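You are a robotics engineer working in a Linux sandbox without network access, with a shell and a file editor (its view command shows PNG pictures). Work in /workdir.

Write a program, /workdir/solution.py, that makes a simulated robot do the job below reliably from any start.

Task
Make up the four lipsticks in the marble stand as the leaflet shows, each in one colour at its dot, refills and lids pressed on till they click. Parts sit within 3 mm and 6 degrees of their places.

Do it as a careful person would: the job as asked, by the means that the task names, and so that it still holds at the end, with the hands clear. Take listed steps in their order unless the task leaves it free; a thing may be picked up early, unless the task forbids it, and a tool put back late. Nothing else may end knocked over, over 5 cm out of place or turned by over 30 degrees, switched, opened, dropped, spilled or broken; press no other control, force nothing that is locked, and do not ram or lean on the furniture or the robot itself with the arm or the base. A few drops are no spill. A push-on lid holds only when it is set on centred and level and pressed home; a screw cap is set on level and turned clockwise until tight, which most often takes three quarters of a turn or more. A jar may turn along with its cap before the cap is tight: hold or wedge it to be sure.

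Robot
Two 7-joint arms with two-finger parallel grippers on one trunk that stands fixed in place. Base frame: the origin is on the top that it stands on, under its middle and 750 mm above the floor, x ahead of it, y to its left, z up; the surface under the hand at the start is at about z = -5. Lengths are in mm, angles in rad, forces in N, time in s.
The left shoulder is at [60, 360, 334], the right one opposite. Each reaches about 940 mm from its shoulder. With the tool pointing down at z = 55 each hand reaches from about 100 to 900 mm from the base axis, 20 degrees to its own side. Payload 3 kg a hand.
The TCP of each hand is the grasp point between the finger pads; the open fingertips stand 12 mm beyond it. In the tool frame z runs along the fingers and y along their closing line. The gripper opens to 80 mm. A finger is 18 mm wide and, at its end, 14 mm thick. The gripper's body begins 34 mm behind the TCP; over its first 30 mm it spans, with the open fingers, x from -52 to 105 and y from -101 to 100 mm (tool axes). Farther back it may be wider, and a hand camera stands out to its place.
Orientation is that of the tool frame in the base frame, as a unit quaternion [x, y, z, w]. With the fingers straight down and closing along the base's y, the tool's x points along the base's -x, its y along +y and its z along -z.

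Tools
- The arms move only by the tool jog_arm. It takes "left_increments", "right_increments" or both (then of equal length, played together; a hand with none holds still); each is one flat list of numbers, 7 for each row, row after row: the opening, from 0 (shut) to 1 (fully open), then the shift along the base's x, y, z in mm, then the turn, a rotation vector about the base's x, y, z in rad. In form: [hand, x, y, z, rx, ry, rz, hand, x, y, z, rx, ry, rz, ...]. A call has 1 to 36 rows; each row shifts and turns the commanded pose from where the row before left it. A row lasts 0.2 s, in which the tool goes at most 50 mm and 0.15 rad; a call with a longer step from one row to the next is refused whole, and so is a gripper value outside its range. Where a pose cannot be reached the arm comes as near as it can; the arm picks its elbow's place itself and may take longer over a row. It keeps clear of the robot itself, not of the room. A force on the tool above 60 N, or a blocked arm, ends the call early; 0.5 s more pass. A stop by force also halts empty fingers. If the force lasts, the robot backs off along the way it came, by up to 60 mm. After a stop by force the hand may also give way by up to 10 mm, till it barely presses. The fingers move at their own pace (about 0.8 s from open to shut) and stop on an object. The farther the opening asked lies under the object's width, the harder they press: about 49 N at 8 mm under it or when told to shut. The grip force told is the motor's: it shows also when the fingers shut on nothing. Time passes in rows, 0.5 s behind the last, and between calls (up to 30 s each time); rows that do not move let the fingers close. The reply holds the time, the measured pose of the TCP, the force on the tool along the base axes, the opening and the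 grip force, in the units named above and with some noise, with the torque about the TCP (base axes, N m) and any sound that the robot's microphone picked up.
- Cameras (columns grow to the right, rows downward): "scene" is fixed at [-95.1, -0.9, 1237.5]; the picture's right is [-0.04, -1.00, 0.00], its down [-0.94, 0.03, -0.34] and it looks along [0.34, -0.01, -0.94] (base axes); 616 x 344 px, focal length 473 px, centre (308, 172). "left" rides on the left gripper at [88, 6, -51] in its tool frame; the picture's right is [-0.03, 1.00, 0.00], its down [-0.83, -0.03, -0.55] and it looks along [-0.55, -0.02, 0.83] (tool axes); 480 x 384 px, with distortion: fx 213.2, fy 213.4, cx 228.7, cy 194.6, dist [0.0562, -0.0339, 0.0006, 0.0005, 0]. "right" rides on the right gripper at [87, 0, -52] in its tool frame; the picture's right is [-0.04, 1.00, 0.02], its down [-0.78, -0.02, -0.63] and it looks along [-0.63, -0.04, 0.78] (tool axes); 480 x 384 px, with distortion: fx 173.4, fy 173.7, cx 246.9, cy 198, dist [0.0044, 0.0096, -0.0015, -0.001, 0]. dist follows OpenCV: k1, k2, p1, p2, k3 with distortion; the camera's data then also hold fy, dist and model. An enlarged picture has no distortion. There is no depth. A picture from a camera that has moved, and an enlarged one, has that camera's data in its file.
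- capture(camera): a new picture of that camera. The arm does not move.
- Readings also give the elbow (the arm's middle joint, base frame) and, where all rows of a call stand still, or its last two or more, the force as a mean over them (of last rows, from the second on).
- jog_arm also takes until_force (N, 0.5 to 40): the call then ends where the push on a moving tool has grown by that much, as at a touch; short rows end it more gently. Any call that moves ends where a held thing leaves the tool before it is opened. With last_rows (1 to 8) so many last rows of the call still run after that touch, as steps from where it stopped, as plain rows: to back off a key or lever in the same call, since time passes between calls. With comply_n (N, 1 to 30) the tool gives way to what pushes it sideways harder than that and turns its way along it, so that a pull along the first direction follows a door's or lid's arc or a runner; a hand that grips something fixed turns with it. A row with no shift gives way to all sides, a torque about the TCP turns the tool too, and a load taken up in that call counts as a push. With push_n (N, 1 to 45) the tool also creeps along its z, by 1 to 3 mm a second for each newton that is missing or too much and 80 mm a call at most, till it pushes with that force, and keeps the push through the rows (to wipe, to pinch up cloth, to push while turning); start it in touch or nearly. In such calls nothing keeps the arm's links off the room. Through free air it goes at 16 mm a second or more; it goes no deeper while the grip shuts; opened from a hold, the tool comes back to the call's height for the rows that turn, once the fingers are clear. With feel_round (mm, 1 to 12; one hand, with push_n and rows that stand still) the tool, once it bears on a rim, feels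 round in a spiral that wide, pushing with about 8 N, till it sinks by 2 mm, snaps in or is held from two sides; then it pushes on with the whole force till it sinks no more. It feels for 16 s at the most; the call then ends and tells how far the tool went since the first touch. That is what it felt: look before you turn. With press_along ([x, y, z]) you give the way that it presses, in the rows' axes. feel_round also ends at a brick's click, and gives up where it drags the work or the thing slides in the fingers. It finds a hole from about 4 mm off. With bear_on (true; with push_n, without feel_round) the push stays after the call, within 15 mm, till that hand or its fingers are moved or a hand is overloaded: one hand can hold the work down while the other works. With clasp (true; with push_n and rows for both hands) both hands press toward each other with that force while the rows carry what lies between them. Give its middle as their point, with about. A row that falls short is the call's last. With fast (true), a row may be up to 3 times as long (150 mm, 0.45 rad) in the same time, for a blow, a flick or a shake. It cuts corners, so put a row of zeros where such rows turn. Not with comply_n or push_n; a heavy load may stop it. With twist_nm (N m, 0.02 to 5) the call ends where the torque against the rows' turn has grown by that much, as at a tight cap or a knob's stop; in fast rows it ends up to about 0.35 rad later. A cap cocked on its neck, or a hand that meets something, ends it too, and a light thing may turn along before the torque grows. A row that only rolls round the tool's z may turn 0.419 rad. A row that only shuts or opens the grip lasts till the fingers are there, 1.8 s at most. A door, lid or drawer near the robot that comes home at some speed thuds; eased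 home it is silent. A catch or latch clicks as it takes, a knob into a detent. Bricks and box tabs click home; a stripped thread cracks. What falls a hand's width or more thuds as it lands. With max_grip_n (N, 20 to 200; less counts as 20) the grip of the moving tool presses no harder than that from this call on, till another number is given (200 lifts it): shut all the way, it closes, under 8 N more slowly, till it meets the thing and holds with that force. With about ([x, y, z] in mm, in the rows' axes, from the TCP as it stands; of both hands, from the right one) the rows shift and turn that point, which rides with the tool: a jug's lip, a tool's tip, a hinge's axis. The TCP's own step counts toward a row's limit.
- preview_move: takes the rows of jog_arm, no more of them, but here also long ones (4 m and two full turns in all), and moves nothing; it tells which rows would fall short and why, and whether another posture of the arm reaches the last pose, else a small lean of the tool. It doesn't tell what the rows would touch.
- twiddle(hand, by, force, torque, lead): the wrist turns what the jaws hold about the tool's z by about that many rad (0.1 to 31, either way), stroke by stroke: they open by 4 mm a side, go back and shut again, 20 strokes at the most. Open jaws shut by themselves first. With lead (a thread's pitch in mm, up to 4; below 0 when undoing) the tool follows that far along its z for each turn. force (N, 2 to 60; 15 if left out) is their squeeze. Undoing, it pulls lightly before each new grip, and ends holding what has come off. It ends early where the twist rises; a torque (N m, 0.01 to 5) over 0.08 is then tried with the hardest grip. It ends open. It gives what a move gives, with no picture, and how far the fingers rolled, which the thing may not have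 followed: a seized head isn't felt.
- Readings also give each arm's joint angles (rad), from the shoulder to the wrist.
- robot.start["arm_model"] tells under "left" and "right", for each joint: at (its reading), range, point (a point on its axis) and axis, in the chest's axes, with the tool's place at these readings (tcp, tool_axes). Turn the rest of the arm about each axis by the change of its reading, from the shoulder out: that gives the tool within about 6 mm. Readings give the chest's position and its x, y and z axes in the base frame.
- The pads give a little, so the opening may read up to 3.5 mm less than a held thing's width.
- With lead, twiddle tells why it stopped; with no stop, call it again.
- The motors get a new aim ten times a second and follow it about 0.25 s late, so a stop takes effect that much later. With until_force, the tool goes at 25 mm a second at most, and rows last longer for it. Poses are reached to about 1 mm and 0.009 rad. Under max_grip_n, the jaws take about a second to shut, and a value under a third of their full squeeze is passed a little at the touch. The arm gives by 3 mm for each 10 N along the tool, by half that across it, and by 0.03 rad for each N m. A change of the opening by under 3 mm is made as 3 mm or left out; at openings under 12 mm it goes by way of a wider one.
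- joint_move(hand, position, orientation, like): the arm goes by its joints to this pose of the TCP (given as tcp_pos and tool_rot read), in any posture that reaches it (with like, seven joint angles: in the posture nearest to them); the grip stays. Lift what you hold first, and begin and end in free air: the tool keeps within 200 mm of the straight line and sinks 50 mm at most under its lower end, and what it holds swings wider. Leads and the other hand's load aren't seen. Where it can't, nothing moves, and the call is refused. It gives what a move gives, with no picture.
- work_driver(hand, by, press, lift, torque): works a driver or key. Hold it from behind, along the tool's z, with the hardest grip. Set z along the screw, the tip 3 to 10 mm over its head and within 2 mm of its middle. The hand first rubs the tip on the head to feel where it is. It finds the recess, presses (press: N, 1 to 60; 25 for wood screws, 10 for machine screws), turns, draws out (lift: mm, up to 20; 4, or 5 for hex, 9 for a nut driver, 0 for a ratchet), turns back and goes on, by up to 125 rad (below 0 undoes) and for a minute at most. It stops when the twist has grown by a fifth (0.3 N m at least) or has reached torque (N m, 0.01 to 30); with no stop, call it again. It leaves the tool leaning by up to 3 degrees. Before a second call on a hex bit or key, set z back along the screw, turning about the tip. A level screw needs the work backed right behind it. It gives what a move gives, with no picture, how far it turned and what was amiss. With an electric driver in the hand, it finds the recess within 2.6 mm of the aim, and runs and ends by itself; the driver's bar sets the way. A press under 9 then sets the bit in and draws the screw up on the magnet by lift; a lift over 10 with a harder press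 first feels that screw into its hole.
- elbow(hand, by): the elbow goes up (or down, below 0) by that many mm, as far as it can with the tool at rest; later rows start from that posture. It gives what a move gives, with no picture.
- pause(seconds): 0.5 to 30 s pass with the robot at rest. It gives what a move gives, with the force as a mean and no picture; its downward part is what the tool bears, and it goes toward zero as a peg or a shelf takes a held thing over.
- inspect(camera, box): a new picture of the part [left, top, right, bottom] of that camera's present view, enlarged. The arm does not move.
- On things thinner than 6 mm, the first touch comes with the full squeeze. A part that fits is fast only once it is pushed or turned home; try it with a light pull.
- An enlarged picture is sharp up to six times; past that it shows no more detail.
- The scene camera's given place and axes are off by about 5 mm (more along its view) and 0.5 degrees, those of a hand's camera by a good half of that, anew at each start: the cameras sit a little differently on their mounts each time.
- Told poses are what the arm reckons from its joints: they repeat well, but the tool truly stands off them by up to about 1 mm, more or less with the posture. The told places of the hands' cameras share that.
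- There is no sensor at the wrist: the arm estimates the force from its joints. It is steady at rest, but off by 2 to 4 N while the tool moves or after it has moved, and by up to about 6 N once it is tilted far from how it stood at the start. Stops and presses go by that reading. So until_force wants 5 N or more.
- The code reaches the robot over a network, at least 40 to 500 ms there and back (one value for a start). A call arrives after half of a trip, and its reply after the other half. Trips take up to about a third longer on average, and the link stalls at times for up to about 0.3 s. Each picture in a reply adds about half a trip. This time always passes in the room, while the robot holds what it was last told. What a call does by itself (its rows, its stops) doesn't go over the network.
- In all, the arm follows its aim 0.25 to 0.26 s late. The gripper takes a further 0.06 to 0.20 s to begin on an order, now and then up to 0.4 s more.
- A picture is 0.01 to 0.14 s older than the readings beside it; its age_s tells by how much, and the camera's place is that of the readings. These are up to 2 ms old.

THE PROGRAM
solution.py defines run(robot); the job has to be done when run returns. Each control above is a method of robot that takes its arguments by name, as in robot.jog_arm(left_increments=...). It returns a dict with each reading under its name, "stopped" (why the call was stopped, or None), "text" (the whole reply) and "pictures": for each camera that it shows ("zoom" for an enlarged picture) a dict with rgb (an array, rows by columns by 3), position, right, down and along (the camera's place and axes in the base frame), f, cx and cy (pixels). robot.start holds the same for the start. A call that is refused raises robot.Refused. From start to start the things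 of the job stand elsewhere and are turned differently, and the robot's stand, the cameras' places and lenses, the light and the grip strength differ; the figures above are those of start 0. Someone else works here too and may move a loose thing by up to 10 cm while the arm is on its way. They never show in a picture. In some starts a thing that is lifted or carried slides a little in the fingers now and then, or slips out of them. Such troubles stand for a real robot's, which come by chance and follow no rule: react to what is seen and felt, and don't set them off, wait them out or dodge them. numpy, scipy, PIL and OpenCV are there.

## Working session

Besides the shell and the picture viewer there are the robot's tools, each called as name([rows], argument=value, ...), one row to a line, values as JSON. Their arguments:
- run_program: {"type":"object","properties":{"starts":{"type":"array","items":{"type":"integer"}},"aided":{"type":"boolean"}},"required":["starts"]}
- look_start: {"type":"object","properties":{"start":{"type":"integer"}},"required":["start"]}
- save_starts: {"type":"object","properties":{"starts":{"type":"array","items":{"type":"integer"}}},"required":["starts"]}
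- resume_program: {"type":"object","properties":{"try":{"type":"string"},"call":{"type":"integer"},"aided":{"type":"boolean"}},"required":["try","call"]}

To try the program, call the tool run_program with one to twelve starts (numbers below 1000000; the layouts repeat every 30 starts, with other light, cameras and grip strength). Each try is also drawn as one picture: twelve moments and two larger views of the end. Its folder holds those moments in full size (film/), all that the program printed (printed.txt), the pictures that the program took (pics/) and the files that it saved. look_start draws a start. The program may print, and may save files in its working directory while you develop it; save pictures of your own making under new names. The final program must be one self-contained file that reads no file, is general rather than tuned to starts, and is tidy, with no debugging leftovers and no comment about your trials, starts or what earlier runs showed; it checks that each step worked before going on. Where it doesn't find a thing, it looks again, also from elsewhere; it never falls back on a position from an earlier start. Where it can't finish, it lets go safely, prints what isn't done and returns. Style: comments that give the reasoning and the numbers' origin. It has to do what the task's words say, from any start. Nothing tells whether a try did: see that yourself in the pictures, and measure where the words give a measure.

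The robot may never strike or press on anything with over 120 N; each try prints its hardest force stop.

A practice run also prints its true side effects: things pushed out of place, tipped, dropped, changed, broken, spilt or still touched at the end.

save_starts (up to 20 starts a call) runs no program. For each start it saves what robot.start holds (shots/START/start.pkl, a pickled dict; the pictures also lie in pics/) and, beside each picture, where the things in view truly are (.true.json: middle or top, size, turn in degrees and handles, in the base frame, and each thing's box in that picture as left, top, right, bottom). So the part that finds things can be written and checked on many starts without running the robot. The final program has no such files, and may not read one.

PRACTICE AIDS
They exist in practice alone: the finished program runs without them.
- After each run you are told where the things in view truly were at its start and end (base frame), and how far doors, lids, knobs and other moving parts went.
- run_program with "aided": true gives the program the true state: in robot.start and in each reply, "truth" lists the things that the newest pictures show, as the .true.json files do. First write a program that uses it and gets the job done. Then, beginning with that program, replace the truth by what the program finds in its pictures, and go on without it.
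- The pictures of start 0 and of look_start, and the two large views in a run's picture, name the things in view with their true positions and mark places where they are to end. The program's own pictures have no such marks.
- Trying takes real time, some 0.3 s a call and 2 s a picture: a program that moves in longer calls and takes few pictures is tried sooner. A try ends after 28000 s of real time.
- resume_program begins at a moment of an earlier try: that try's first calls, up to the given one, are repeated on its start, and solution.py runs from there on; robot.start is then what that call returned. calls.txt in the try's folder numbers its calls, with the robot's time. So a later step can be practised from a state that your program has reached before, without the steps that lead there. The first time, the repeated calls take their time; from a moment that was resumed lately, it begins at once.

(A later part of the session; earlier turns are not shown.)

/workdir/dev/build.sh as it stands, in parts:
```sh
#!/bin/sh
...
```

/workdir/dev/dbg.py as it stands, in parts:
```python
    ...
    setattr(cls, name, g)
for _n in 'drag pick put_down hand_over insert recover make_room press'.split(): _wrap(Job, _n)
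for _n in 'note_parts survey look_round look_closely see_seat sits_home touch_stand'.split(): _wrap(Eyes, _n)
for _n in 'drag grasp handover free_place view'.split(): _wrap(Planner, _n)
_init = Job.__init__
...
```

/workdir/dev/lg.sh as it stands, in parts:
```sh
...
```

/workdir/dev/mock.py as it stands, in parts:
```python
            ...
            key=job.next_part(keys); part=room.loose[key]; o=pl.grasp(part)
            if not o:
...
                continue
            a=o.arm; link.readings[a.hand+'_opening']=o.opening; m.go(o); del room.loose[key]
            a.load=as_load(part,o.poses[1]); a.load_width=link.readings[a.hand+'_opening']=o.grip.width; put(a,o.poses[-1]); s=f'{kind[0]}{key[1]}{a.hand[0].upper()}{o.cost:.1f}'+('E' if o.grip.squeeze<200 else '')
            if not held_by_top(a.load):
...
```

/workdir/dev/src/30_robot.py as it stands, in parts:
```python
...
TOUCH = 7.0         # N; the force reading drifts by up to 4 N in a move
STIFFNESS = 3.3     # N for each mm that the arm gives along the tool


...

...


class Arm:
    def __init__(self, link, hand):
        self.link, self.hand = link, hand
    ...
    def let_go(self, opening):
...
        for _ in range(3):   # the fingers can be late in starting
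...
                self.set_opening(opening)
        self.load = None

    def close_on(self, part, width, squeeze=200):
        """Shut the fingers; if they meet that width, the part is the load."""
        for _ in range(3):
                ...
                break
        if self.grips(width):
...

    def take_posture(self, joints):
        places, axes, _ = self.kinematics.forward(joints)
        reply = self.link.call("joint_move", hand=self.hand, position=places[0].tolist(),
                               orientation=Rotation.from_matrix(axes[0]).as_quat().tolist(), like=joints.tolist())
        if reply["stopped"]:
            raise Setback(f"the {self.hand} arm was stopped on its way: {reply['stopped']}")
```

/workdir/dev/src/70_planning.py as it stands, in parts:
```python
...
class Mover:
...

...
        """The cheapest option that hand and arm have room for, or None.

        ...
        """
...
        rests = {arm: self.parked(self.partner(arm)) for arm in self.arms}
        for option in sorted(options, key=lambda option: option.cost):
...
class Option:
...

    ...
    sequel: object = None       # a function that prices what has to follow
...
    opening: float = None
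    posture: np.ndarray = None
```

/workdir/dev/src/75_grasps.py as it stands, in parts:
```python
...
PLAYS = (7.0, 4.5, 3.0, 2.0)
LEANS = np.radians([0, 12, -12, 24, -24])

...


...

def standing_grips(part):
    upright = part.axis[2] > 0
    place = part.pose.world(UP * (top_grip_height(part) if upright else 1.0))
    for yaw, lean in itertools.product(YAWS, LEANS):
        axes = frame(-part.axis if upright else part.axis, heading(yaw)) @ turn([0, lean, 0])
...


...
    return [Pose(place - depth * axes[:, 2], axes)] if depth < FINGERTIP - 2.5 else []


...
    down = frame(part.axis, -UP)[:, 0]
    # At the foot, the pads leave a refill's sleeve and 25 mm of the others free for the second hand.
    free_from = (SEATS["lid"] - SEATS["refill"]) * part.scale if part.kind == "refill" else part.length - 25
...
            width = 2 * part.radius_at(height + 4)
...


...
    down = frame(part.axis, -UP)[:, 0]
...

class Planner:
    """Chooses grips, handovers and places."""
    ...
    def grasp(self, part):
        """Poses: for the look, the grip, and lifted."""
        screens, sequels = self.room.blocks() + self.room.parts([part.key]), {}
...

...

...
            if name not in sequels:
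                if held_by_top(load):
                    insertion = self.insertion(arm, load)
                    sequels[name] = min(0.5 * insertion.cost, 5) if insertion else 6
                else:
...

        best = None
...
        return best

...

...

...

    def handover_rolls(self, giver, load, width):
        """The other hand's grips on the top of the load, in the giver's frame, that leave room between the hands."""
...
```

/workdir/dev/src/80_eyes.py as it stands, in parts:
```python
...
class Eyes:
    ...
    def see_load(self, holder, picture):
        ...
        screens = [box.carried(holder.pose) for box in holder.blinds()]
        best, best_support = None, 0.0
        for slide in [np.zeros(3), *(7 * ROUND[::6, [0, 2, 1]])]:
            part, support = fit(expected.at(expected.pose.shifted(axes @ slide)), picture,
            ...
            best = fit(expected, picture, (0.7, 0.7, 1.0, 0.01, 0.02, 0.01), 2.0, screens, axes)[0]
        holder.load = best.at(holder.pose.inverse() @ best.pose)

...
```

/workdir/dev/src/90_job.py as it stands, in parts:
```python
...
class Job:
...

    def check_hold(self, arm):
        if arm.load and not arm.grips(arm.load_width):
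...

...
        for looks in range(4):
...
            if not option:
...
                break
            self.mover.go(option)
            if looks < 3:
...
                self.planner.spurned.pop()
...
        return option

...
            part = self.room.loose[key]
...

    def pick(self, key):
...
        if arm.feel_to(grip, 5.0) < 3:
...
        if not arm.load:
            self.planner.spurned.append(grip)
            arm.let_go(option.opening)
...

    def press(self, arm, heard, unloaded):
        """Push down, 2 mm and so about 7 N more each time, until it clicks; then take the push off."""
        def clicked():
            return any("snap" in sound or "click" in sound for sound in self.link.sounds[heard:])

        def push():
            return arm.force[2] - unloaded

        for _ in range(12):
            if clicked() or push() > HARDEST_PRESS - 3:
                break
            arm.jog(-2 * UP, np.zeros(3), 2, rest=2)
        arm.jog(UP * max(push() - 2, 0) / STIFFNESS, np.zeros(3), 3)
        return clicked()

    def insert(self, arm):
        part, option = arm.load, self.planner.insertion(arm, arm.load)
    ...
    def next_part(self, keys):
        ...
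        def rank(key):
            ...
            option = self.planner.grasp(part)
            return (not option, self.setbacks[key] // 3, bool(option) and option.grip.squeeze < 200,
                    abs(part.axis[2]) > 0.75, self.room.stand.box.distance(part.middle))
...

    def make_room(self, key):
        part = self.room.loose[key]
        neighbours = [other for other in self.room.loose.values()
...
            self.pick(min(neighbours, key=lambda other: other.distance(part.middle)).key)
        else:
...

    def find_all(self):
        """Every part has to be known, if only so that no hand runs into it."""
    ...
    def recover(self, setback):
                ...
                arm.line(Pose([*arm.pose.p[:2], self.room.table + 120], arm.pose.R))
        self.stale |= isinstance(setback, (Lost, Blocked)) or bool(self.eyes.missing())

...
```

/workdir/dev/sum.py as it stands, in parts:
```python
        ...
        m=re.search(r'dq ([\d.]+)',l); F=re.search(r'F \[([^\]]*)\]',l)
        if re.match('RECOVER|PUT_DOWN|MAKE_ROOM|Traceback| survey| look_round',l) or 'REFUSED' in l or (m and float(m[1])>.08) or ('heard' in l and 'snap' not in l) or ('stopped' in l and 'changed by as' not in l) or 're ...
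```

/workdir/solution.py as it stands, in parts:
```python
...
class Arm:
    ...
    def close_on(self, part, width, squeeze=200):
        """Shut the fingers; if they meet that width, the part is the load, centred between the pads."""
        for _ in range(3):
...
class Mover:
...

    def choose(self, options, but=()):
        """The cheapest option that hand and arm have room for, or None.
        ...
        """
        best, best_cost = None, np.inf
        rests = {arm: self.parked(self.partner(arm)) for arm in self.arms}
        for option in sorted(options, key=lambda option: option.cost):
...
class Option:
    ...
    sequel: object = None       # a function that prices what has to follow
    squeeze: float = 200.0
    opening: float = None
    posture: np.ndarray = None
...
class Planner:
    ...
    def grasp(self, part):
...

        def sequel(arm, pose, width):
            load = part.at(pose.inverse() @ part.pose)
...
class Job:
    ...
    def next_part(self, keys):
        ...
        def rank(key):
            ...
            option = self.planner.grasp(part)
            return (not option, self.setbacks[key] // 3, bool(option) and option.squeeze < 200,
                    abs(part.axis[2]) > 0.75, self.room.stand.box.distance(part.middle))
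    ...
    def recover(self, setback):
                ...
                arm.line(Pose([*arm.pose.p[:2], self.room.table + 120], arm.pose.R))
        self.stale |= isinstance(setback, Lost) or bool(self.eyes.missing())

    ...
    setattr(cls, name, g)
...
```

View /workdir/dev/a.png

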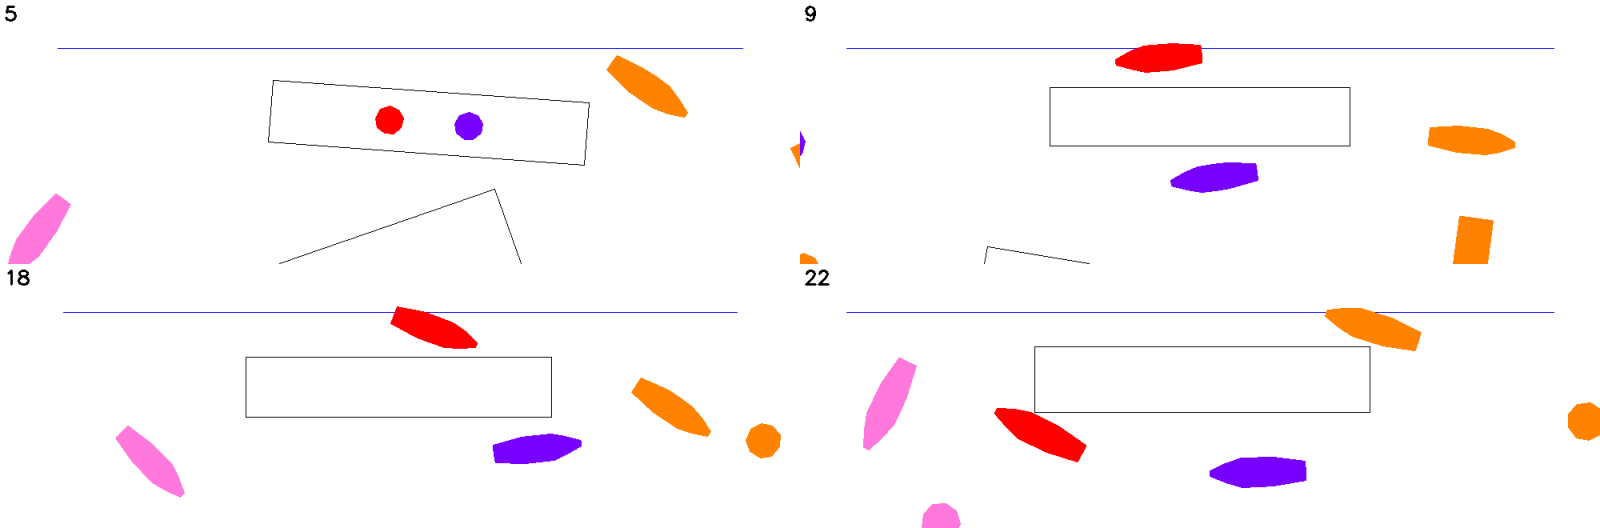

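```bash
cd /workdir/dev
python3 - <<'EOF'
s=open('src/30_robot.py').read()
old=s[s.index("        if self.grips(width):\n            load = part.at"):s.index("    def take_posture")]
s=s.replace(old,'''        if self.grips(width):
            self.load, self.load_width = as_load(part, self.pose), width

''')
s=s.replace('''the part is the load, centred between the pads."""''','''the part is the load."""''')
s=s.replace('''class Arm:
''','''def as_load(part, tool):
    """A part in the tool's frame after the pads have centred it and, unless they meet its ends, swung it into line."""
    load = part.at(tool.inverse() @ part.pose)
    if abs(load.axis[1]) > 0.85:
        return load.at(load.pose.shifted(-load.middle * [0, 1, 0]))
    height, axis = load.pose.local(np.zeros(3))[2], unit(load.axis * [1, 0, 1])
    return load.at(Pose(load.pose.world(height * UP) * [1, 0, 1] - height * axis, frame_about(axis)))


class Arm:
''')
open('src/30_robot.py','w').write(s)

s=open('src/70_planning.py').read()
s=s.replace('''    squeeze: float = 200.0
''','''    grip: tuple = None
''')
open('src/70_planning.py','w').write(s)

s=open('src/75_grasps.py').read()
old=s[s.index("def standing_grips"):s.index("class Planner")]
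new='''def standing_grips(part):
    upright = part.axis[2] > 0
    place = part.pose.world(UP * (top_grip_height(part) if upright else 1.0))
    for yaw, lean in itertools.product(YAWS, LEANS):
        axes = frame(-part.axis if upright else part.axis, heading(yaw)) @ turn([0, lean, 0])
        yield Grip(Pose(place + 6 * abs(lean) * UP, axes), 2 * part.radius, 2 * part.radius, 6 * abs(lean))


def lowered(part, place, axes, span):
    """The pose with the place between the pads and the fingertips off what the part lies on, if there is one."""
    lowest = (finger_points(round(span + 10)) @ axes[2]).min() + place[2]
    depth = max((part.middle[2] - part.radius + TIP_GAP - lowest) / -axes[2, 2], 0)
    return [Pose(place - depth * axes[:, 2], axes)] if depth < FINGERTIP - 2.5 else []


def crosswise_grips(part):
    """Across a lying part's foot or middle. Pads that are askew swing it into line as they shut."""
    down = frame(part.axis, -UP)[:, 0]
    # At the foot, the pads leave a refill's sleeve and 25 mm of the others free for the second hand.
    free_from = (SEATS["lid"] - SEATS["refill"]) * part.scale if part.kind == "refill" else part.length - 25
    twists = [(roll, 0) for roll in (0, 7, -7, 13, -13)] + [(0, skew) for skew in (15, -15, 30, -30, 42, -42)]
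    for side, lean, (roll, skew) in itertools.product((-1, 1), LEANS, np.radians(twists)):
        axes = turn(part.axis * roll + down * skew) @ frame(down, side * part.axis) @ turn([0, lean, 0])
        at_foot = min(free_from - PAD_HALF - 2.5 - 8 * abs(lean), 8.0)
        for height in [0.48 * part.length] + ([] if skew else [at_foot]):
            width = 2 * part.radius_at(height + 4)
            span = (width + 2 * PAD_HALF * np.sin(abs(skew))) / np.cos(skew)
            cost = 4 * abs(lean) + 10 * abs(roll) + 6 * abs(skew) + 0.3 * (side > 0) + 3 * (height != at_foot)
            for pose in lowered(part, part.pose.world(UP * height), axes, span):
                yield Grip(pose, span, width, cost)


def lengthwise_grips(part):
    """Where no finger fits beside a lying part, it is taken by its ends, with the lightest grip for the bullet's sake."""
    down = frame(part.axis, -UP)[:, 0]
    for skew, aside in itertools.product(np.radians(np.arange(-20, 21, 4)), np.arange(-6, 6.1, 1.5)):
        along = turn(down * skew) @ part.axis
        across = np.cross(along, down)
        middle = part.middle + aside * across
        # How far each pad reaches onto its end of the part.
        overlap = min(PAD_HALF + 0.6 * part.radius_at(z) - abs((part.pose.world(z * UP) - middle) @ across)
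                      for z in (0, part.length))
        width = np.ptp(part.surface() @ along)
        for side, lean in itertools.product((-1, 1), LEANS if overlap > 2.5 else ()):
            for pose in lowered(part, middle, frame(down, side * across) @ turn([0, lean, 0]), width):
                yield Grip(pose, width, width, 10 + 4 * abs(lean) + 4 * abs(skew) + 4 * ramp(overlap, 8, 2) ** 2, 20)


'''
s=s.replace(old,new)
s=s.replace('''LEANS = np.radians([0, 12, -12, 24, -24])
''','''LEANS = np.radians([0, 12, -12, 24, -24])

# span is what the open fingers have to pass, width what they shut on, squeeze their force.
Grip = collections.namedtuple("Grip", "pose span width cost squeeze", defaults=[200])
''')
old=s[s.index("        def sequel(arm, pose, width):"):s.index("    def handover_rolls")]
new='''        def fits(grip):
            """A quick test, before the whole hand is tried: is there room for the fingers, and for the part to swing?"""
            fingers = grip.pose.world(finger_points(round(grip.span + 2 * PLAYS[-1])))
            swung = grip.pose.world(as_load(part, grip.pose).surface())
            return all(solid.distance(fingers).min() > 0.8 and solid.distance(swung).min() > min(gap, 0) - 1
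                       for solid, gap in neighbours)

        def sequel(arm, grip):
            load = as_load(part, grip.pose)
            name = (arm, round(grip.width), *np.round(load.axis, 1), round(load.pose.local(np.zeros(3))[2] / 3))
            if name not in sequels:
                if held_by_top(load):
                    insertion = self.insertion(arm, load)
                    sequels[name] = min(0.5 * insertion.cost, 5) if insertion else 6
                else:
                    sequels[name] = 0 if self.handover_rolls(arm, load, grip.width) else 4
            return sequels[name] + 4 * hidden_share(arm, backed(grip.pose, HOVER), part.surface()[18::3], screens)

        best = None
        for family in [standing_grips] if abs(part.axis[2]) > 0.75 else [crosswise_grips, lengthwise_grips]:
            if not best or best.cost > 14:
                best = self.mover.choose([
                    Option(arm, [backed(grip.pose, HOVER), *(grip.pose.shifted(lift * UP) for lift in (0, 20, 75))],
                           grip.cost + self.grudge(grip.pose) - is_before(arm, grip.pose), grip.span, PLAYS,
                           functools.partial(sequel, arm, grip), grip)
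                    for grip in family(part) if fits(grip) for arm in self.mover.arms],
                    [part.key], best.cost if best else np.inf) or best
        return best

    def drag(self, part):
        """Poses over and on a lying part, and where the shut fingertips leave it, drawn along its length into the open."""
        solids = self.mover.fixtures() + self.room.parts([part.key])
        top = part.pose.world(0.48 * part.length * UP) + (part.radius + FINGERTIP) * UP
        across, options = unit(np.cross(UP, part.axis)), []

        def gap(shift):
            return min(solid.distance(part.surface() + shift).min() for solid in solids)

        for length, aside in itertools.product((-120, -80, -50, -25, 25, 50, 80, 120), (-10, -5, 0, 5, 10)):
            stroke = length * np.cross(across, UP) + aside * across
            shift = stroke - aside * across / 2   # sideways it rolls, and so goes half as far as the fingers
            if min(gap(share * shift) for share in np.linspace(0.2, 1, 5)) < min(gap(0), 2) - 1.5:
                continue
            for yaw, offset in itertools.product(YAWS, (0, 3, -3)):
                on = downward(top + (offset - aside / 4) * across, yaw)
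                cost = 8 * ramp(gap(shift), 30, -2) + abs(length) / 100 + 0.2 * abs(offset) + self.grudge(on.shifted(stroke))
                options += [Option(arm, [backed(on, HOVER), on, on.shifted(stroke / 2), on.shifted(stroke)],
                                   cost - is_before(arm, on), plays=(1.5,)) for arm in self.mover.arms]
        return self.mover.choose(options, [part.key]) if abs(part.axis[2]) < 0.3 else None

'''
s=s.replace(old,new)
s=s.replace('''        screens, sequels = self.room.blocks() + self.room.parts([part.key]), {}
''','''        screens, sequels = self.room.blocks() + self.room.parts([part.key]), {}
        neighbours = [(solid, gap) for solid in screens if (gap := solid.distance(part.surface()).min()) < 40]
''')
open('src/75_grasps.py','w').write(s)

s=open('src/70_planning.py').read()
s=s.replace("def choose(self, options, but=()):","def choose(self, options, but=(), limit=np.inf):").replace("best, best_cost = None, np.inf\n        rests","best, best_cost = None, limit\n        rests")
open('src/70_planning.py','w').write(s)

s=open('src/90_job.py').read()
old=s[s.index("    def pick(self, key):"):s.index("        if not arm.load:\n            self.planner.spurned.append(grip)")]
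new='''    def approach(self, key, plan):
        """Bring a hand before a loose part, and plan anew after a close look at it."""
        for looks in range(4):
            option = plan(self.room.loose[key])
            if not option:
                raise Blocked(f"there is no room for a hand at the {self.room.loose[key]}")
            option.arm.let_go(max(option.opening, 26))   # so that the fingers do not hide the part
            if looks and is_before(option.arm, option.poses[1]):
                break
            self.mover.go(option)
            if looks < 3:
                self.planner.spurned.append(option.poses[1])
                self.eyes.look_closely(option.arm, key)
                self.planner.spurned.pop()
        option.arm.let_go(option.opening)
        option.arm.line(backed(option.poses[1], 42))
        return option

    def drag(self, key):
        """Draw a hemmed-in part out under the fingertips, which hold better than the table does."""
        option = self.approach(key, self.planner.drag)
        arm, (_, on, _, end) = option.arm, option.poses
        self.planner.spurned.append(end)
        if 1 < arm.feel_to(on.shifted(-5 * UP), 3.0) < 8:
            arm.jog(-2 * UP, np.zeros(3), 2)
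            arm.jog(end.p - on.p, np.zeros(3), int(np.linalg.norm(end.p - on.p) / 5))
            part = self.room.loose[key]
            self.room.loose[key] = part.at(part.pose.shifted(end.p - on.p))
        arm.line(backed(arm.pose, HOVER), 10.0)

    def pick(self, key):
        option = self.approach(key, self.planner.grasp)
        part, arm, (hover, grip, clear, lifted) = self.room.loose[key], option.arm, option.poses
        if arm.feel_to(grip, 5.0) < 3:
            arm.close_on(part, option.grip.width, option.grip.squeeze)
'''
s=s.replace(old,new)
s=s.replace("bool(option) and option.squeeze < 200","bool(option) and option.grip.squeeze < 200")
old=s[s.index("    def make_room"):s.index("    def find_all")]
new='''    def make_room(self, key):
        part = self.room.loose[key]
        neighbours = [other for other in self.room.loose.values()
                      if other is not part and other.distance(part.surface()).min() < 30 and self.planner.grasp(other)]
        if neighbours:
            self.pick(min(neighbours, key=lambda other: other.distance(part.middle)).key)
        else:
            self.drag(key)

'''
s=s.replace(old,new)
s=s.replace("isinstance(setback, Lost) or","isinstance(setback, (Lost, Blocked)) or")
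open('src/90_job.py','w').write(s)

s=open('src/30_robot.py').read()
s=s.replace('''        for _ in range(3):   # the fingers can be late in starting
            self.set_opening(opening)
            if self.opening > self.asked_opening - 2.5:
                break
''','''        opening = min(opening, FULL_OPENING)
        for _ in range(3):   # the fingers can be late in starting
            if abs(self.opening - opening) > 1.5 or abs(self.asked_opening - opening) > 1.5:
                self.set_opening(opening)
''')
open('src/30_robot.py','w').write(s)
s=open('mock.py').read()
s=s.replace("o.squeeze<200","o.grip.squeeze<200").replace("a.load=part.at(o.poses[1].inverse()@part.pose)","a.load=as_load(part,o.poses[1])").replace("=o.width;","=o.grip.width;")
s=s.replace("if not o: out.append(f'NOGRASP {part}'); del room.loose[key]; continue","""if not o:
                g=pl.drag(part); out.append(f'NOGRASP {part} drag {g and g.poses[-1].p-g.poses[1].p}')
                if g and len(out)<18: room.loose[key]=part.at(part.pose.shifted(g.poses[-1].p-g.poses[1].p))
                else: del room.loose[key]
                continue""")
open('mock.py','w').write(s)
s=open('dbg.py').read()
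s=s.replace("'pick put_down","'drag pick put_down").replace("'grasp handover","'drag grasp handover")
open('dbg.py','w').write(s)
EOF
python3 - <<'EOF'
from show import *
R=pickle.load(open('rooms.pkl','rb')); R[5]=looks('015_start5')[20].room; pickle.dump(R,open('rooms.pkl','wb'))
EOF
(timeout 550 python3 mock.py 9 18 2>&1 | grep -v '^ *[~^]*$'| cut -c1-400 | tail -12) > /tmp/a.txt & sleep 2; (timeout 550 python3 mock.py 22 5 2>&1 | grep -v '^ *[~^]*$'| cut -c1-400 | tail -12); wait; cat /tmp/a.txt
```

```text
22 c1L0.3/0.1 c2R0.5/0.6 c3L0.3/0.1 c0R1.0/1.5 r3R1.5h145/0.2 r2R2.0h136/0.2 r0R14.2E>down r0R0.9h143/0.3 NOGRASP orange refill drag [-14.71 -79.27   0.  ] r1R11.3>down r1L0.3h142/1.2 l3L0.3h143/0.3 l0R0.2h143/0.2 l2L9.9>down l2R0.2h143/0.2 l1L0.3/0.3 moves 165 65s
5 c3L0.3/0.1 c1R0.3/0.0 c0L0.3/0.1 c2R0.5/0.2 r2R0.2h141/0.2 r1L11.3>down r1L0.1h152/0.2 r3R0.1/0.1 r0R0.1/0.1 l2L1.4h142/0.3 l1R0.9h142/0.2 l0L14.6>down l0L0.1h142/0.3 l3L0.6h142/0.9 moves 132 143s
9 c1R0.3/0.1 c3L0.6/0.1 c0R1.8/0.2 r1L12.5>down r1L0.1h142/0.2 r3R14.0E>down r3R0.1h142/0.2 r0L19.0E>down r0R0.2h142/1.1 l1L0.2h143/0.2 l2L0.2h150/0.2 l0R1.3h143/1.1 l3L1.5h144/0.3 moves 131 30s
18 c2R0.3/0.1 c1R0.2/0.2 c0R0.3/0.3 c3L0.3/0.2 r2L0.2h136/0.2 r1L8.5>down r1L0.0h136/0.3 r3R14.0E>down r3R1.1h137/0.2 r0R23.6E>down r0L1.1h136/0.3 l2L0.2h144/0.2 l0L0.3h144/0.2 l3L1.1h144/0.4 l1L0.3/0.2 moves 159 38s
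```

```bash
cd /workdir && sed -n '530,560p' runs/015_start5/log.txt | cut -c1-140; grep -E '^ *(407|408|409)\b' runs/015_start5/calls.txt | cut -c1-400; dev/lg.sh 015_start5 272 312
```

```text
   #394 498s jog r [392.2 -63.5  85.5] F [-1.8 -1.  11.2] o 21.8  
   #395 500s jog r [392.6 -63.7  85.3] F [-2.9 -1.4 16. ] o 21.8  
   #396 501s jog r [392.8 -63.4  85.2] F [-3.5 -3.3 19.3] o 21.8  
   #397 502s jog r [392.6 -63.3  84.3] F [-4.  -4.4 24.8] o 21.8   heard: snap
   #398 504s jog r [392.1 -63.6  84.6] F [-0.6 -0.9  6.8] o 21.8  
   #399 505s jog r [391.9 -64.   84.4] F [-0.7  0.1  1.3] o 32.8  
   #400 507s jog r [391.3 -65.  142.7] F [-0.3  0.3 -0.9] o 32.8  
 sits_home right ('lid', 2)
  fit pic158 Stand sup 0.97 d [-0.2  0.4  0.2] rot [-0. -0.  0.]
  fit pic158 pink lid sup 0.81 d [-0.3  0.5 -0. ] rot [-0.3 -0.   0. ]
  plan grasp red lid -> left cost 15.1 w 47.7 o 61.7 z [-0.1 -0.2 -1. ] x [ 0.4  0.9 -0.2] 4.3s
  plan grasp purple lid -> left cost 0.6 w 22.8 o 36.8 z [ 0.  0. -1.] x [0.4 0.9 0. ] 0.0s
PICK ('lid', 3)
  plan grasp purple lid -> left cost 0.6 w 22.8 o 36.8 z [ 0.  0. -1.] x [0.4 0.9 0. ] 0.0s
   #402 513s jog l [430.4 324.3 519.6] F [ 0.1 -2.   0.3] o 36.3  
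   #403 514s joi r [ 478.5 -170.8  328.7] F [ 0.6  1.4 -0.3] o 32.8  dq 0.02 
   #404 516s joi r [ 430.  -324.2  519.6] F [ 1.3  1.1 -1. ] o 32.8  dq 0.00 
   #405 518s joi l [493.2 138.2 454.1] F [ 0.4 -1.2  0.6] o 36.3  dq 0.06 
   #406 519s joi l [548.6 198.4 449.4] F [-0.3 -1.6  1. ] o 36.3  dq 0.03 
   #407 521s joi l [530.8  30.4 361.6] F [-0.5 -1.5 -0.1] o 36.3  dq 0.01 
   #408 522s joi l [ 449.3 -111.9  248.3] F [-0.2 -2.1 -0.5] o 36.3  dq 0.00 
   #409 REFUSED joint_move was refused: it found no way there; nothing moved
RECOVER joint_move was refused: it found no way there; nothing moved
  plan grasp red lid -> left cost 15.0 w 47.7 o 61.7 z [-0.1 -0.2 -1. ] x [ 0.4  0.9 -0.2] 4.4s
  plan grasp purple lid -> left cost 0.5 w 22.8 o 36.8 z [ 0.  0. -1.] x [0.4 0.9 0. ] 0.0s
PICK ('lid', 3)
  plan grasp purple lid -> left cost 0.5 w 22.8 o 36.8 z [ 0.  0. -1.] x [0.4 0.9 0. ] 0.0s
   #410 528s jog l [ 449.4 -111.8  248.5] F [-0.1 -1.1 -1.1] o 36.3  
   #411 530s joi l [ 288.2 -391.2   72.8] F [-0.9 -0.9  0.6] o 36.3  dq 0.03 
 look_closely left ('lid', 3)
 note_parts 
407 520.6 s joint_move
408 522.0 s joint_move
409 527.5 s jog_arm
 note_parts 
 red refill [481 -65 31] [0. 0. 1.]; purple refill [ 478 -115 31] [0. 0. 1.]
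 fit pic38 purple refill sup 0.92 d [ 0.1 0. -0. ] rot [-0. -0.2 0. ]
 #179 270s jog l [ 477.9 -116. 95.8] F [ 0.1 -0.3 -0.5] o 31.6 
 #180 271s jog l [ 478.1 -114.9 78.7] F [ 0.3 -1.3 1.9] o 31.6 
 #181 273s jog l [ 478.3 -114.7 35.4] F [ 0.5 -1.9 -0.2] o 31.6 
 #182 274s jog l [ 478.3 -114.7 35.6] F [-0.6 -1.1 0.7] o 17.6 
 #183 275s jog l [ 478.3 -114.7 35.6] F [-0.7 -1. 0.7] o 17.6 
 #184 277s jog l [ 477.9 -114.8 55. ] F [ 0.4 -2. -0.8] o 17.6 
 #185 278s jog l [ 477.2 -114. 111. ] F [-0.8 -0.6 -1. ] o 17.6 
INSERT left
 see_seat left
 fit pic39 purple refill sup 0.55 d [ 2.7 0.5 -0.5] rot [-0. 3.9 0. ]
 fit pic39 purple refill sup 0.57 d [-3.3 0.5 -1.1] rot [ 0.1 3.5 -0. ]
 fit pic39 purple refill sup 0.52 d [-0.7 0.3 -6.5] rot [ 0.1 4.2 -0. ]
 fit pic39 purple refill sup 0.53 d [ 3.3 0.2 -5.4] rot [-0.4 8.4 0. ]
 fit pic39 purple refill sup 0.62 d [5.2 0. 0.5] rot [0.3 0.7 0. ]
 fit pic39 purple refill sup 0.35 d [ 1. -0.1 3.6] rot [0.2 0.6 0. ]
 fit pic39 purple refill sup 0.55 d [-0.8 0.4 4.8] rot [-0.1 6.5 0. ]
 fit pic39 Stand sup 0.74 d [-0. 0.2 0.1] rot [-0. 0. 0.2]
 fit pic39 purple case sup 0.69 d [-0.4 0.1 0. ] rot [0. 0. 0.]
RECOVER the purple refill has shifted in the left hand
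INSERT left
 see_seat left
 fit pic40 purple refill sup 0.91 d [-1.8 -0.5 -0.5] rot [ 0.2 -5. -0. ]
 fit pic40 Stand sup 0.78 d [ 0.1 0.1 -0. ] rot [ 0. 0. -0.2]
 fit pic40 purple case sup 0.59 d [-0.3 0.4 0. ] rot [0. 0. 0.]
RECOVER the purple refill has shifted in the left hand
INSERT left
 see_seat left
 fit pic41 purple refill sup 0.79 d [-0.5 -0. 0.7] rot [-0. 0.9 -0. ]
 fit pic41 purple refill sup 0.79 d [-5.8 0.2 -0.2] rot [ 0.1 -1. 0. ]
 fit pic41 purple refill sup 0.17 d [ 3. 0.1 -0.4] rot [ 0. 9.4 -0. ]
 fit pic41 purple refill sup 0.76 d [ 1.5 -0.3 -4.6] rot [-0.2 3.1 -0. ]
 fit pic41 purple refill sup 0.76 d [ 4.7 -0.3 1.7] rot [-0.3 3.3 -0. ]
 fit pic41 purple refill sup 0.32 d [ 1.9 -0. 2.8] rot [ 0. 4.3 -0. ]
 fit pic41 purple refill sup 0.75 d [-2.6 0.1 5.6] rot [0.1 0.5 0. ]
```

```bash
cd /workdir/dev && python3 - <<'EOF'
from show import *
P=looks('015_start5'); ims=[]
for i in (39,40,41):
    p=P[i]; ims.append(bgr(p.rgb))
p=P[39]; ims.append(overlay(p,p.fits[0][2],screens=p.fits[0][1]))
mont(ims,4,'a.png',1800)
EOF
```

```text
(no output)
```

View /workdir/dev/a.png

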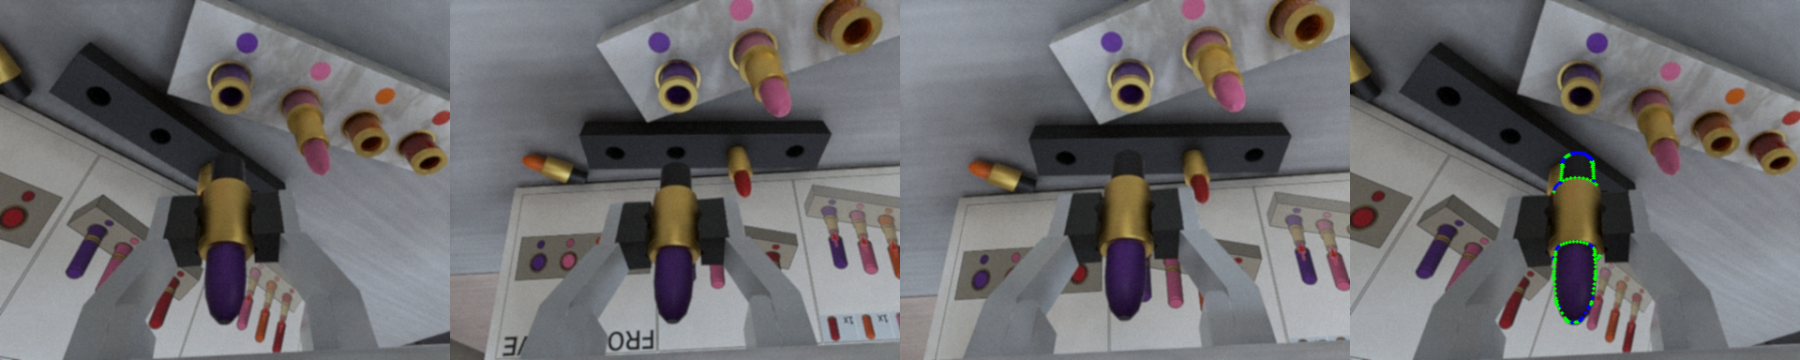

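```bash
cd /workdir && cat > dev/slides.py <<'EOF'
import sys,glob,re
for f in sorted(sum([glob.glob('/workdir/runs/%s*/log.txt'%a) for a in sys.argv[1:]],[])):
    L=open(f).read().splitlines(); on=None
    for i,l in enumerate(L):
        if l.startswith((' see_seat','HAND_OVER')): on=l.split()[0]
        m=re.search(r'sup (\S+) d \[([^\]]*)\] rot \[([^\]]*)\]',l)
        if m and on:
            if max(abs(float(v)) for v in m[2].split())>1.8 or max(abs(float(v)) for v in m[3].split())>2.2 or float(m[1])<.7: print(f.split('/')[-2],i+1,on,l.strip())
            on=None
EOF
python3 dev/slides.py 015; dev/lg.sh 015_start1 326 348; dev/lg.sh 015_start1 152 160 250;  dev/lg.sh 015_start3 578 590 250
```

```text
015_start1 201 see_seat fit pic36 pink case sup 1.00 d [-2.   0.3  1.2] rot [-0.   0.3  0. ]
015_start1 245 see_seat fit pic39 red case sup 0.99 d [-2.1  0.5  0.7] rot [ 0.   0.6 -0. ]
015_start1 433 HAND_OVER fit pic51 red refill sup 0.82 d [-3.   0.4 -0. ] rot [0.1 0.  0.4]
015_start2 430 see_seat fit pic60 red refill sup 0.68 d [-0.  -0.4  0.6] rot [ 0. -0. -0.]
015_start3 306 HAND_OVER fit pic45 orange refill sup 0.85 d [-2.1  1.1  0.3] rot [ 0.3 -0.7 -1.3]
015_start3 614 HAND_OVER fit pic81 pink lid sup 0.99 d [-2.  -0.7 -0.1] rot [-0.  -0.1 -0. ]
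015_start3 673 HAND_OVER fit pic85 red lid sup 0.96 d [-0.3 -0.5 -1.3] rot [0.  2.3 0.1]
015_start5 157 see_seat fit pic29 red case sup 0.82 d [-1.9  0.1  0.4] rot [-0.   0.3  0. ]
015_start5 229 HAND_OVER fit pic35 pink refill sup 0.91 d [-1.2  2.1  0.6] rot [0.  0.9 0.3]
015_start5 286 see_seat fit pic39 purple refill sup 0.55 d [ 2.7  0.5 -0.5] rot [-0.   3.9  0. ]
015_start5 299 see_seat fit pic40 purple refill sup 0.91 d [-1.8 -0.5 -0.5] rot [ 0.2 -5.  -0. ]
015_start5 508 HAND_OVER fit pic156 pink lid sup 0.82 d [-2.5  1.1  1.5] rot [-0.  -0.3  0.5]
015_start5 667 HAND_OVER fit pic165 red lid sup 0.77 d [-1.6  0.9  2. ] rot [-0.  -0.4  0.4]
 see_seat right
 fit pic45 orange refill sup 0.91 d [ 0.3 -0. 0.1] rot [0. 0.1 0. ]
 fit pic45 orange refill sup 0.91 d [ 0.2 -0. 0.2] rot [-0. 0.2 -0. ]
 fit pic45 Stand sup 0.89 d [-0.3 -0. 0. ] rot [-0. -0. 0.1]
 fit pic45 orange case sup 0.84 d [-0.1 0.5 0. ] rot [0. 0. 0.]
 #224 406s jog r [270.2 98.7 79.7] F [0.1 0.7 1.8] o 15.6 
 #225 407s jog r [270.1 98.7 72. ] F [0.4 1.1 1.3] o 15.6 
 #226 410s jog r [271. 99.3 54.5] F [-0.1 0.5 2.8] o 15.6 STOP 9 
PRESS right 
 #227 412s jog r [271.1 99.3 54.3] F [-0.5 -1.2 6.8] o 15.6 
 #228 414s jog r [271.2 99.4 54.2] F [-1.3 -3. 12.1] o 15.6 
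 #229 415s jog r [271.2 99.5 54.1] F [-2.4 -4.8 16.7] o 15.6 
 #230 417s jog r [271.1 99.6 54. ] F [-1.2 -6.2 21.4] o 15.6 
 #231 419s jog r [271.3 99.6 53.9] F [-3.3 -7.4 24. ] o 15.6 
 #232 420s jog r [271.3 99.6 53.9] F [-2.1 -8.9 28.7] o 15.6 
 #233 422s jog r [271.3 99.8 53.7] F [ -2.6 -10.7 33.6] o 15.6 
 #234 424s jog r [271. 99.7 52.7] F [-3.4 -9.3 36.1] o 15.6 heard: snap
 #235 425s jog r [271. 99.6 52.9] F [-2.3 -3.9 13.7] o 15.6 
 #236 427s jog r [270.8 99.4 53.2] F [-0.1 2. 2.3] o 27.6 
 #237 429s jog r [270.9 99.1 108.5] F [-0.3 1.5 1.1] o 27.6 
 sits_home right ('refill', 1)
 fit pic46 Stand sup 1.00 d [0.2 0.3 0. ] rot [-0. -0. -0.]
 #103 188s joi l [ 427. -230.2 153.2] F [0.5 0. 1.4] o 0.0 dq 0.18 stopped (left hand): the held thing left the tool; the commanded pose heard: thud
RECOVER the left arm was stopped on its way: stopped (left hand): th
 #104 190s jog l [ 426.5 -230.5 153.1] F [ 0.8 -0.3 1.3] o 40.1 
 survey
 note_parts 
 orange lid [ 316 -140 4] [-1. 0.2 0. ]; red lid [ 427 -312 4] [1. 0.2 0. ]; purple lid [337 289 4] [0.4 0.9 0. ]; pink lid [ 233 -122 4] [ 1. -0.2 0. ]; pink case [ 444 -198 4] [-0.8 0.6 0. ]; red case [597 357 10] [0. 0. 1.]; red refill [460 79 1] 
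 #384 570s joi r [392.9 324. 110.4] F [-1.4 0.2 -0.4] o 0.0 dq 0.86 stopped (right hand): the held thing left the tool; the commanded pose heard: thud
RECOVER the right arm was stopped on its way: stopped (right hand): 
 #385 572s jog r [392.1 323.7 108.8] F [-0.8 0.1 -1.2] o 40.0 
 #386 573s jog r [392. 323.8 119.1] F [-0.3 1.5 -1.5] o 40.0 
 survey
 note_parts 
 pink lid [418 338 10] [-1. -0.3 0. ]; orange lid [248 424 10] [0.9 0.4 0. ]; red lid [ 379 -226 10] [1. 0.3 0. ]
```

```bash
cd /workdir/dev && python3 - <<'EOF'
s=open('src/80_eyes.py').read()
old=s[s.index("        best, best_support = None, 0.0\n        for slide"):s.index("        holder.load = best.at(")]
new='''        best, best_support = fit(expected, picture, (0.7, 0.7, 1.0, 0.01, 0.02, 0.01), 2.0, screens, axes)
        # One picture tells distance poorly, so a slide has to explain it clearly better than none.
        for slide in [np.zeros(3), *(7 * ROUND[::6, [0, 2, 1]])]:
            if best_support > 0.85:
                break
            part, support = fit(expected.at(expected.pose.shifted(axes @ slide)), picture,
                                (5, 1.5, 5, 0.02, 0.2, 0.02), 4.0, screens, axes)
            if support > best_support + 0.12:
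                best, best_support = part, support
        if best_support < 0.45:
            raise Setback(f"the {expected} is not to be made out in the {holder.hand} hand")
'''
s=s.replace(old,new)
open('src/80_eyes.py','w').write(s)

s=open('src/90_job.py').read()
old=s[s.index("    def press("):s.index("    def insert(")]
new='''    def press(self, arm, heard, unloaded):
        """Push down, 2 mm and so about 5 N more each time, until it clicks; then take the push off."""
        def clicked():
            return any("snap" in sound or "click" in sound for sound in self.link.sounds[heard:])

        aim = arm.pose.p[2]
        for _ in range(14):
            if clicked() or arm.force[2] - unloaded > HARDEST_PRESS - 3:
                break
            arm.jog(-2 * UP, np.zeros(3), 2, rest=2)
            aim -= 2
        if aim < arm.pose.p[2]:
            arm.jog((arm.pose.p[2] - aim) * UP, np.zeros(3), 3)
        return clicked()

'''
s=s.replace(old,new)
open('src/90_job.py','w').write(s)

s=open('src/30_robot.py').read()
s=s.replace("STIFFNESS = 3.3     # N for each mm that the arm gives along the tool\n","")
old=s[s.index("    def take_posture"):]
new='''    def take_posture(self, joints):
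        """By the joints; where that is refused, along the same way in short straight moves."""
        places, axes, _ = self.kinematics.forward(np.linspace(self.joints, joints, 4)[1:])
        try:
            stopped = self.link.call("joint_move", hand=self.hand, position=places[-1].tolist(), like=joints.tolist(),
                                     orientation=Rotation.from_matrix(axes[-1]).as_quat().tolist())["stopped"]
        except Setback:
            stopped = any(self.line(Pose(*pose), 30.0) for pose in zip(places, axes))
        self.check_hold()
        if stopped or not self.pose.near(Pose(places[-1], axes[-1]), 10, 0.1):
            raise Setback(f"the {self.hand} arm was held up on its way")

    def check_hold(self):
        if self.load and not self.grips(self.load_width):
            part = self.load
            self.let_go(FULL_OPENING / 2)
            raise Setback(f"the {part} has slipped out of the {self.hand} hand")
'''
s=s.replace(old,new)
open('src/30_robot.py','w').write(s)

s=open('src/90_job.py').read()
old=s[s.index("    def check_hold"):s.index("    def approach")]
s=s.replace(old,"")
s=s.replace("        self.mover.go(option)\n        self.check_hold(arm)\n","        self.mover.go(option)\n")
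import re
s=re.sub(r"self\.check_hold\((\w+)\)",r"\1.check_hold()",s)
open('src/90_job.py','w').write(s)
EOF
sed -i 's/float(m\[1\])>.08/float(m[1])>.25/; s/)>9):/)>14):/' sum.py; sed -i "s/RECOVER|PUT_DOWN/DRAG|RECOVER|PUT_DOWN/" sum.py; ./build.sh dev/dbg.py
```

```text
(no output)
```

run_program(starts=[22,9,18,5])

```text
start 22: the program ran to its end; ended at 1160 s after 575 calls; force stops 1, the hardest at 60 N; side effects: none; picture: runs/016_start22/film.png
truly, at the start (base frame, mm): lipstick stand middle [336.0, -99.0, 11.0], turned 108.0 degrees; lipstick case middle [240.0, 155.0, 18.0], turned 126.0 degrees; lipstick case middle [433.0, -282.0, 18.0], turned -115.0 degrees; lipstick case middle [327.0, 133.0, 18.0], turned 75.0 degrees; lipstick case middle [169.0, -188.0, 18.0], turned 29.0 degrees; lipstick refill middle [397.0, 88.0, 8.0], turned -102.0 degrees; lipstick lid middle [252.0, 232.0, 11.0], turned -38.0 degrees; lipstick refill middle [513.0, -97.0, 8.0], turned -3.0 degrees; lipstick lid middle [488.0, -242.0, 24.0], turned -90.0 degrees; lipstick refill middle [390.0, 185.0, 8.0], turned -11.0 degrees; lipstick lid middle [75.0, 187.0, 11.0], turned 87.0 degrees; lipstick refill middle [407.0, -50.0, 8.0], turned -74.0 degrees; lipstick lid middle [253.0, -293.0, 11.0], turned 4.0 degrees; leaflet middle [597.0, 33.0, 138.0], turned -76.0 degrees; plastic leaf middle [877.0, 363.0, 17.0], turned -123.0 degrees; refill rack middle [455.0, -4.0, 9.0], turned -76.0 degrees
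truly, at the end (base frame, mm): lipstick stand middle [338.0, -101.0, 11.0], turned 107.0 degrees; lipstick case middle [353.0, -179.0, 26.0], turned 82.0 degrees; lipstick case middle [338.0, -128.0, 26.0], turned -55.0 degrees; lipstick case middle [321.0, -78.0, 26.0], turned 57.0 degrees; lipstick case middle [306.0, -28.0, 26.0], turned 119.0 degrees; lipstick refill middle [353.0, -179.0, 58.0], turned -180.0 degrees; lipstick lid middle [353.0, -179.0, 71.0], turned -150.0 degrees; lipstick refill middle [338.0, -128.0, 58.0], turned -109.0 degrees; lipstick lid middle [338.0, -128.0, 71.0], turned 90.0 degrees; lipstick refill middle [321.0, -78.0, 58.0], turned 119.0 degrees; lipstick lid middle [321.0, -78.0, 71.0], turned -102.0 degrees; lipstick refill middle [306.0, -28.0, 58.0], turned -127.0 degrees; lipstick lid middle [306.0, -28.0, 71.0], turned -150.0 degrees
Setback: the right hand did not get hold of the orange refill.
Setback: the left hand did not get hold of the orange refill.
Setback: the left hand did not get hold of the orange refill.
Setback: the right hand did not get hold of the orange refill.
Setback: the right hand did not get hold of the orange refill.
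All four lipsticks are made up.

start 9: the program ran to its end; ended at 883 s after 557 calls; force stops 0; side effects: none; picture: runs/016_start9/film.png
truly, at the start (base frame, mm): lipstick stand middle [360.0, 100.0, 8.0], turned -94.0 degrees; lipstick case middle [321.0, 419.0, 14.0], turned -152.0 degrees; lipstick case middle [371.0, 314.0, 14.0], turned 75.0 degrees; lipstick case middle [215.0, 26.0, 14.0], turned 86.0 degrees; lipstick case middle [449.0, 330.0, 14.0], turned -121.0 degrees; lipstick refill middle [525.0, 105.0, 5.0], turned 11.0 degrees; lipstick lid middle [384.0, -195.0, 7.0], turned 74.0 degrees; lipstick refill middle [490.0, -95.0, 5.0], turned 89.0 degrees; lipstick lid middle [419.0, -102.0, 7.0], turned 177.0 degrees; lipstick refill middle [344.0, 231.0, 5.0], turned 2.0 degrees; lipstick lid middle [236.0, -107.0, 7.0], turned -124.0 degrees; lipstick refill middle [453.0, 64.0, 5.0], turned -77.0 degrees; lipstick lid middle [245.0, -220.0, 7.0], turned 61.0 degrees; leaflet middle [637.0, 88.0, 136.0], turned -85.0 degrees; refill rack middle [490.0, 75.0, 6.0], turned -85.0 degrees
truly, at the end (base frame, mm): lipstick stand middle [359.0, 100.0, 8.0], turned -94.0 degrees; lipstick case middle [368.0, 123.0, 21.0], turned 107.0 degrees; lipstick case middle [365.0, 76.0, 21.0], turned 57.0 degrees; lipstick case middle [362.0, 29.0, 21.0], turned -120.0 degrees; lipstick refill middle [371.0, 171.0, 50.0], turned -165.0 degrees; lipstick lid middle [371.0, 171.0, 61.0], turned -178.0 degrees; lipstick lid middle [368.0, 123.0, 61.0], turned -28.0 degrees; lipstick lid middle [365.0, 76.0, 61.0], turned -151.0 degrees; lipstick refill middle [362.0, 29.0, 50.0], turned -136.0 degrees; lipstick lid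 middle [362.0, 29.0, 61.0], turned 30.0 degrees
Setback: the red refill is not where it was.
Setback: the red refill is not where it was.
Setback: the orange lid has slipped out of the left hand.
All four lipsticks are made up.

start 18: the program ran to its end; ended at 730 s after 446 calls; force stops 0; side effects: none; picture: runs/016_start18/film.png
truly, at the start (base frame, mm): lipstick stand middle [342.0, 16.0, 2.0], turned -96.0 degrees; lipstick case middle [328.0, 282.0, 8.0], turned 173.0 degrees; lipstick case middle [231.0, 161.0, 8.0], turned -28.0 degrees; lipstick case middle [330.0, 216.0, 8.0], turned -22.0 degrees; lipstick case middle [545.0, 341.0, 8.0], turned 91.0 degrees; lipstick refill middle [512.0, -29.0, -1.0], turned -25.0 degrees; lipstick lid middle [354.0, -313.0, 2.0], turned -159.0 degrees; lipstick refill middle [452.0, -173.0, -1.0], turned 52.0 degrees; lipstick lid middle [429.0, -229.0, 14.0], turned -53.0 degrees; lipstick refill middle [441.0, 154.0, -1.0], turned 40.0 degrees; lipstick lid middle [208.0, -129.0, 2.0], turned 53.0 degrees; lipstick refill middle [434.0, -87.0, -1.0], turned 93.0 degrees; lipstick lid middle [282.0, -379.0, 2.0], turned -77.0 degrees; leaflet middle [624.0, -14.0, 124.0], turned -94.0 degrees; refill rack middle [478.0, -3.0, 1.0], turned 86.0 degrees
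truly, at the end (base frame, mm): lipstick stand middle [341.0, 16.0, 2.0], turned -96.0 degrees; lipstick case middle [356.0, 87.0, 16.0], turned 24.0 degrees; lipstick case middle [351.0, 39.0, 16.0], turned 152.0 degrees; lipstick case middle [346.0, -8.0, 16.0], turned -51.0 degrees; lipstick case middle [342.0, -56.0, 16.0], turned 123.0 degrees; lipstick refill middle [508.0, -61.0, -1.0], turned -23.0 degrees; lipstick lid middle [354.0, -313.0, 2.0], turned -159.0 degrees; lipstick refill middle [351.0, 39.0, 45.0], turned 174.0 degrees; lipstick lid middle [351.0, 39.0, 56.0], turned 20.0 degrees; lipstick refill middle [346.0, -8.0, 45.0], turned 150.0 degrees; lipstick lid middle [346.0, -8.0, 56.0], turned 180.0 degrees; lipstick refill middle [342.0, -56.0, 45.0], turned 105.0 degrees; lipstick lid middle [342.0, -56.0, 56.0], turned 150.0 degrees
Setback: the right hand did not get hold of the red refill.
Setback: the right hand did not get hold of the red refill.
Setback: the right hand did not get hold of the red refill.
Setback: the right hand did not get hold of the red refill.
Setback: the right hand did not get hold of the red refill.
Setback: the right hand did not get hold of the red refill.
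Setback: the right hand did not get hold of the red refill.
Setback: the right hand did not get hold of the red refill.
Setback: the right hand did not get hold of the red refill.
Not in place: red refill, red lid.

start 5: the program ran to its end; ended at 788 s after 457 calls; force stops 0; side effects: none; picture: runs/016_start5/film.png
truly, at the start (base frame, mm): lipstick stand middle [372.0, -40.0, 9.0], turned -70.0 degrees; lipstick case middle [185.0, -69.0, 15.0], turned -152.0 degrees; lipstick case middle [287.0, 86.0, 15.0], turned 93.0 degrees; lipstick case middle [254.0, 315.0, 15.0], turned 63.0 degrees; lipstick case middle [366.0, -188.0, 15.0], turned -147.0 degrees; lipstick refill middle [480.0, -65.0, 31.0], turned 126.0 degrees; lipstick lid middle [142.0, -217.0, 9.0], turned 154.0 degrees; lipstick refill middle [503.0, -226.0, 6.0], turned 56.0 degrees; lipstick lid middle [451.0, -336.0, 9.0], turned 27.0 degrees; lipstick refill middle [405.0, 154.0, 6.0], turned -35.0 degrees; lipstick lid middle [336.0, -277.0, 9.0], turned -98.0 degrees; lipstick refill middle [478.0, -115.0, 31.0], turned -149.0 degrees; lipstick lid middle [284.0, -405.0, 9.0], turned 69.0 degrees; leaflet middle [623.0, -70.0, 128.0], turned -89.0 degrees; refill rack middle [479.0, -90.0, 7.0], turned -93.0 degrees
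truly, at the end (base frame, mm): lipstick stand middle [371.0, -37.0, 9.0], turned -70.0 degrees; lipstick case middle [352.0, 35.0, 23.0], turned -78.0 degrees; lipstick case middle [369.0, -11.0, 23.0], turned 65.0 degrees; lipstick case middle [386.0, -58.0, 23.0], turned 36.0 degrees; lipstick case middle [404.0, -104.0, 23.0], turned 35.0 degrees; lipstick refill middle [352.0, 35.0, 53.0], turned -160.0 degrees; lipstick lid middle [352.0, 35.0, 65.0], turned 61.0 degrees; lipstick refill middle [369.0, -11.0, 53.0], turned -120.0 degrees; lipstick lid middle [369.0, -11.0, 65.0], turned -135.0 degrees; lipstick refill middle [386.0, -58.0, 53.0], turned -147.0 degrees; lipstick lid middle [386.0, -58.0, 65.0], turned 29.0 degrees; lipstick refill middle [404.0, -104.0, 53.0], turned -178.0 degrees; lipstick lid middle [404.0, -104.0, 65.0], turned -163.0 degrees
Setback: the left arm was held up on its way.
All four lipsticks are made up.
```

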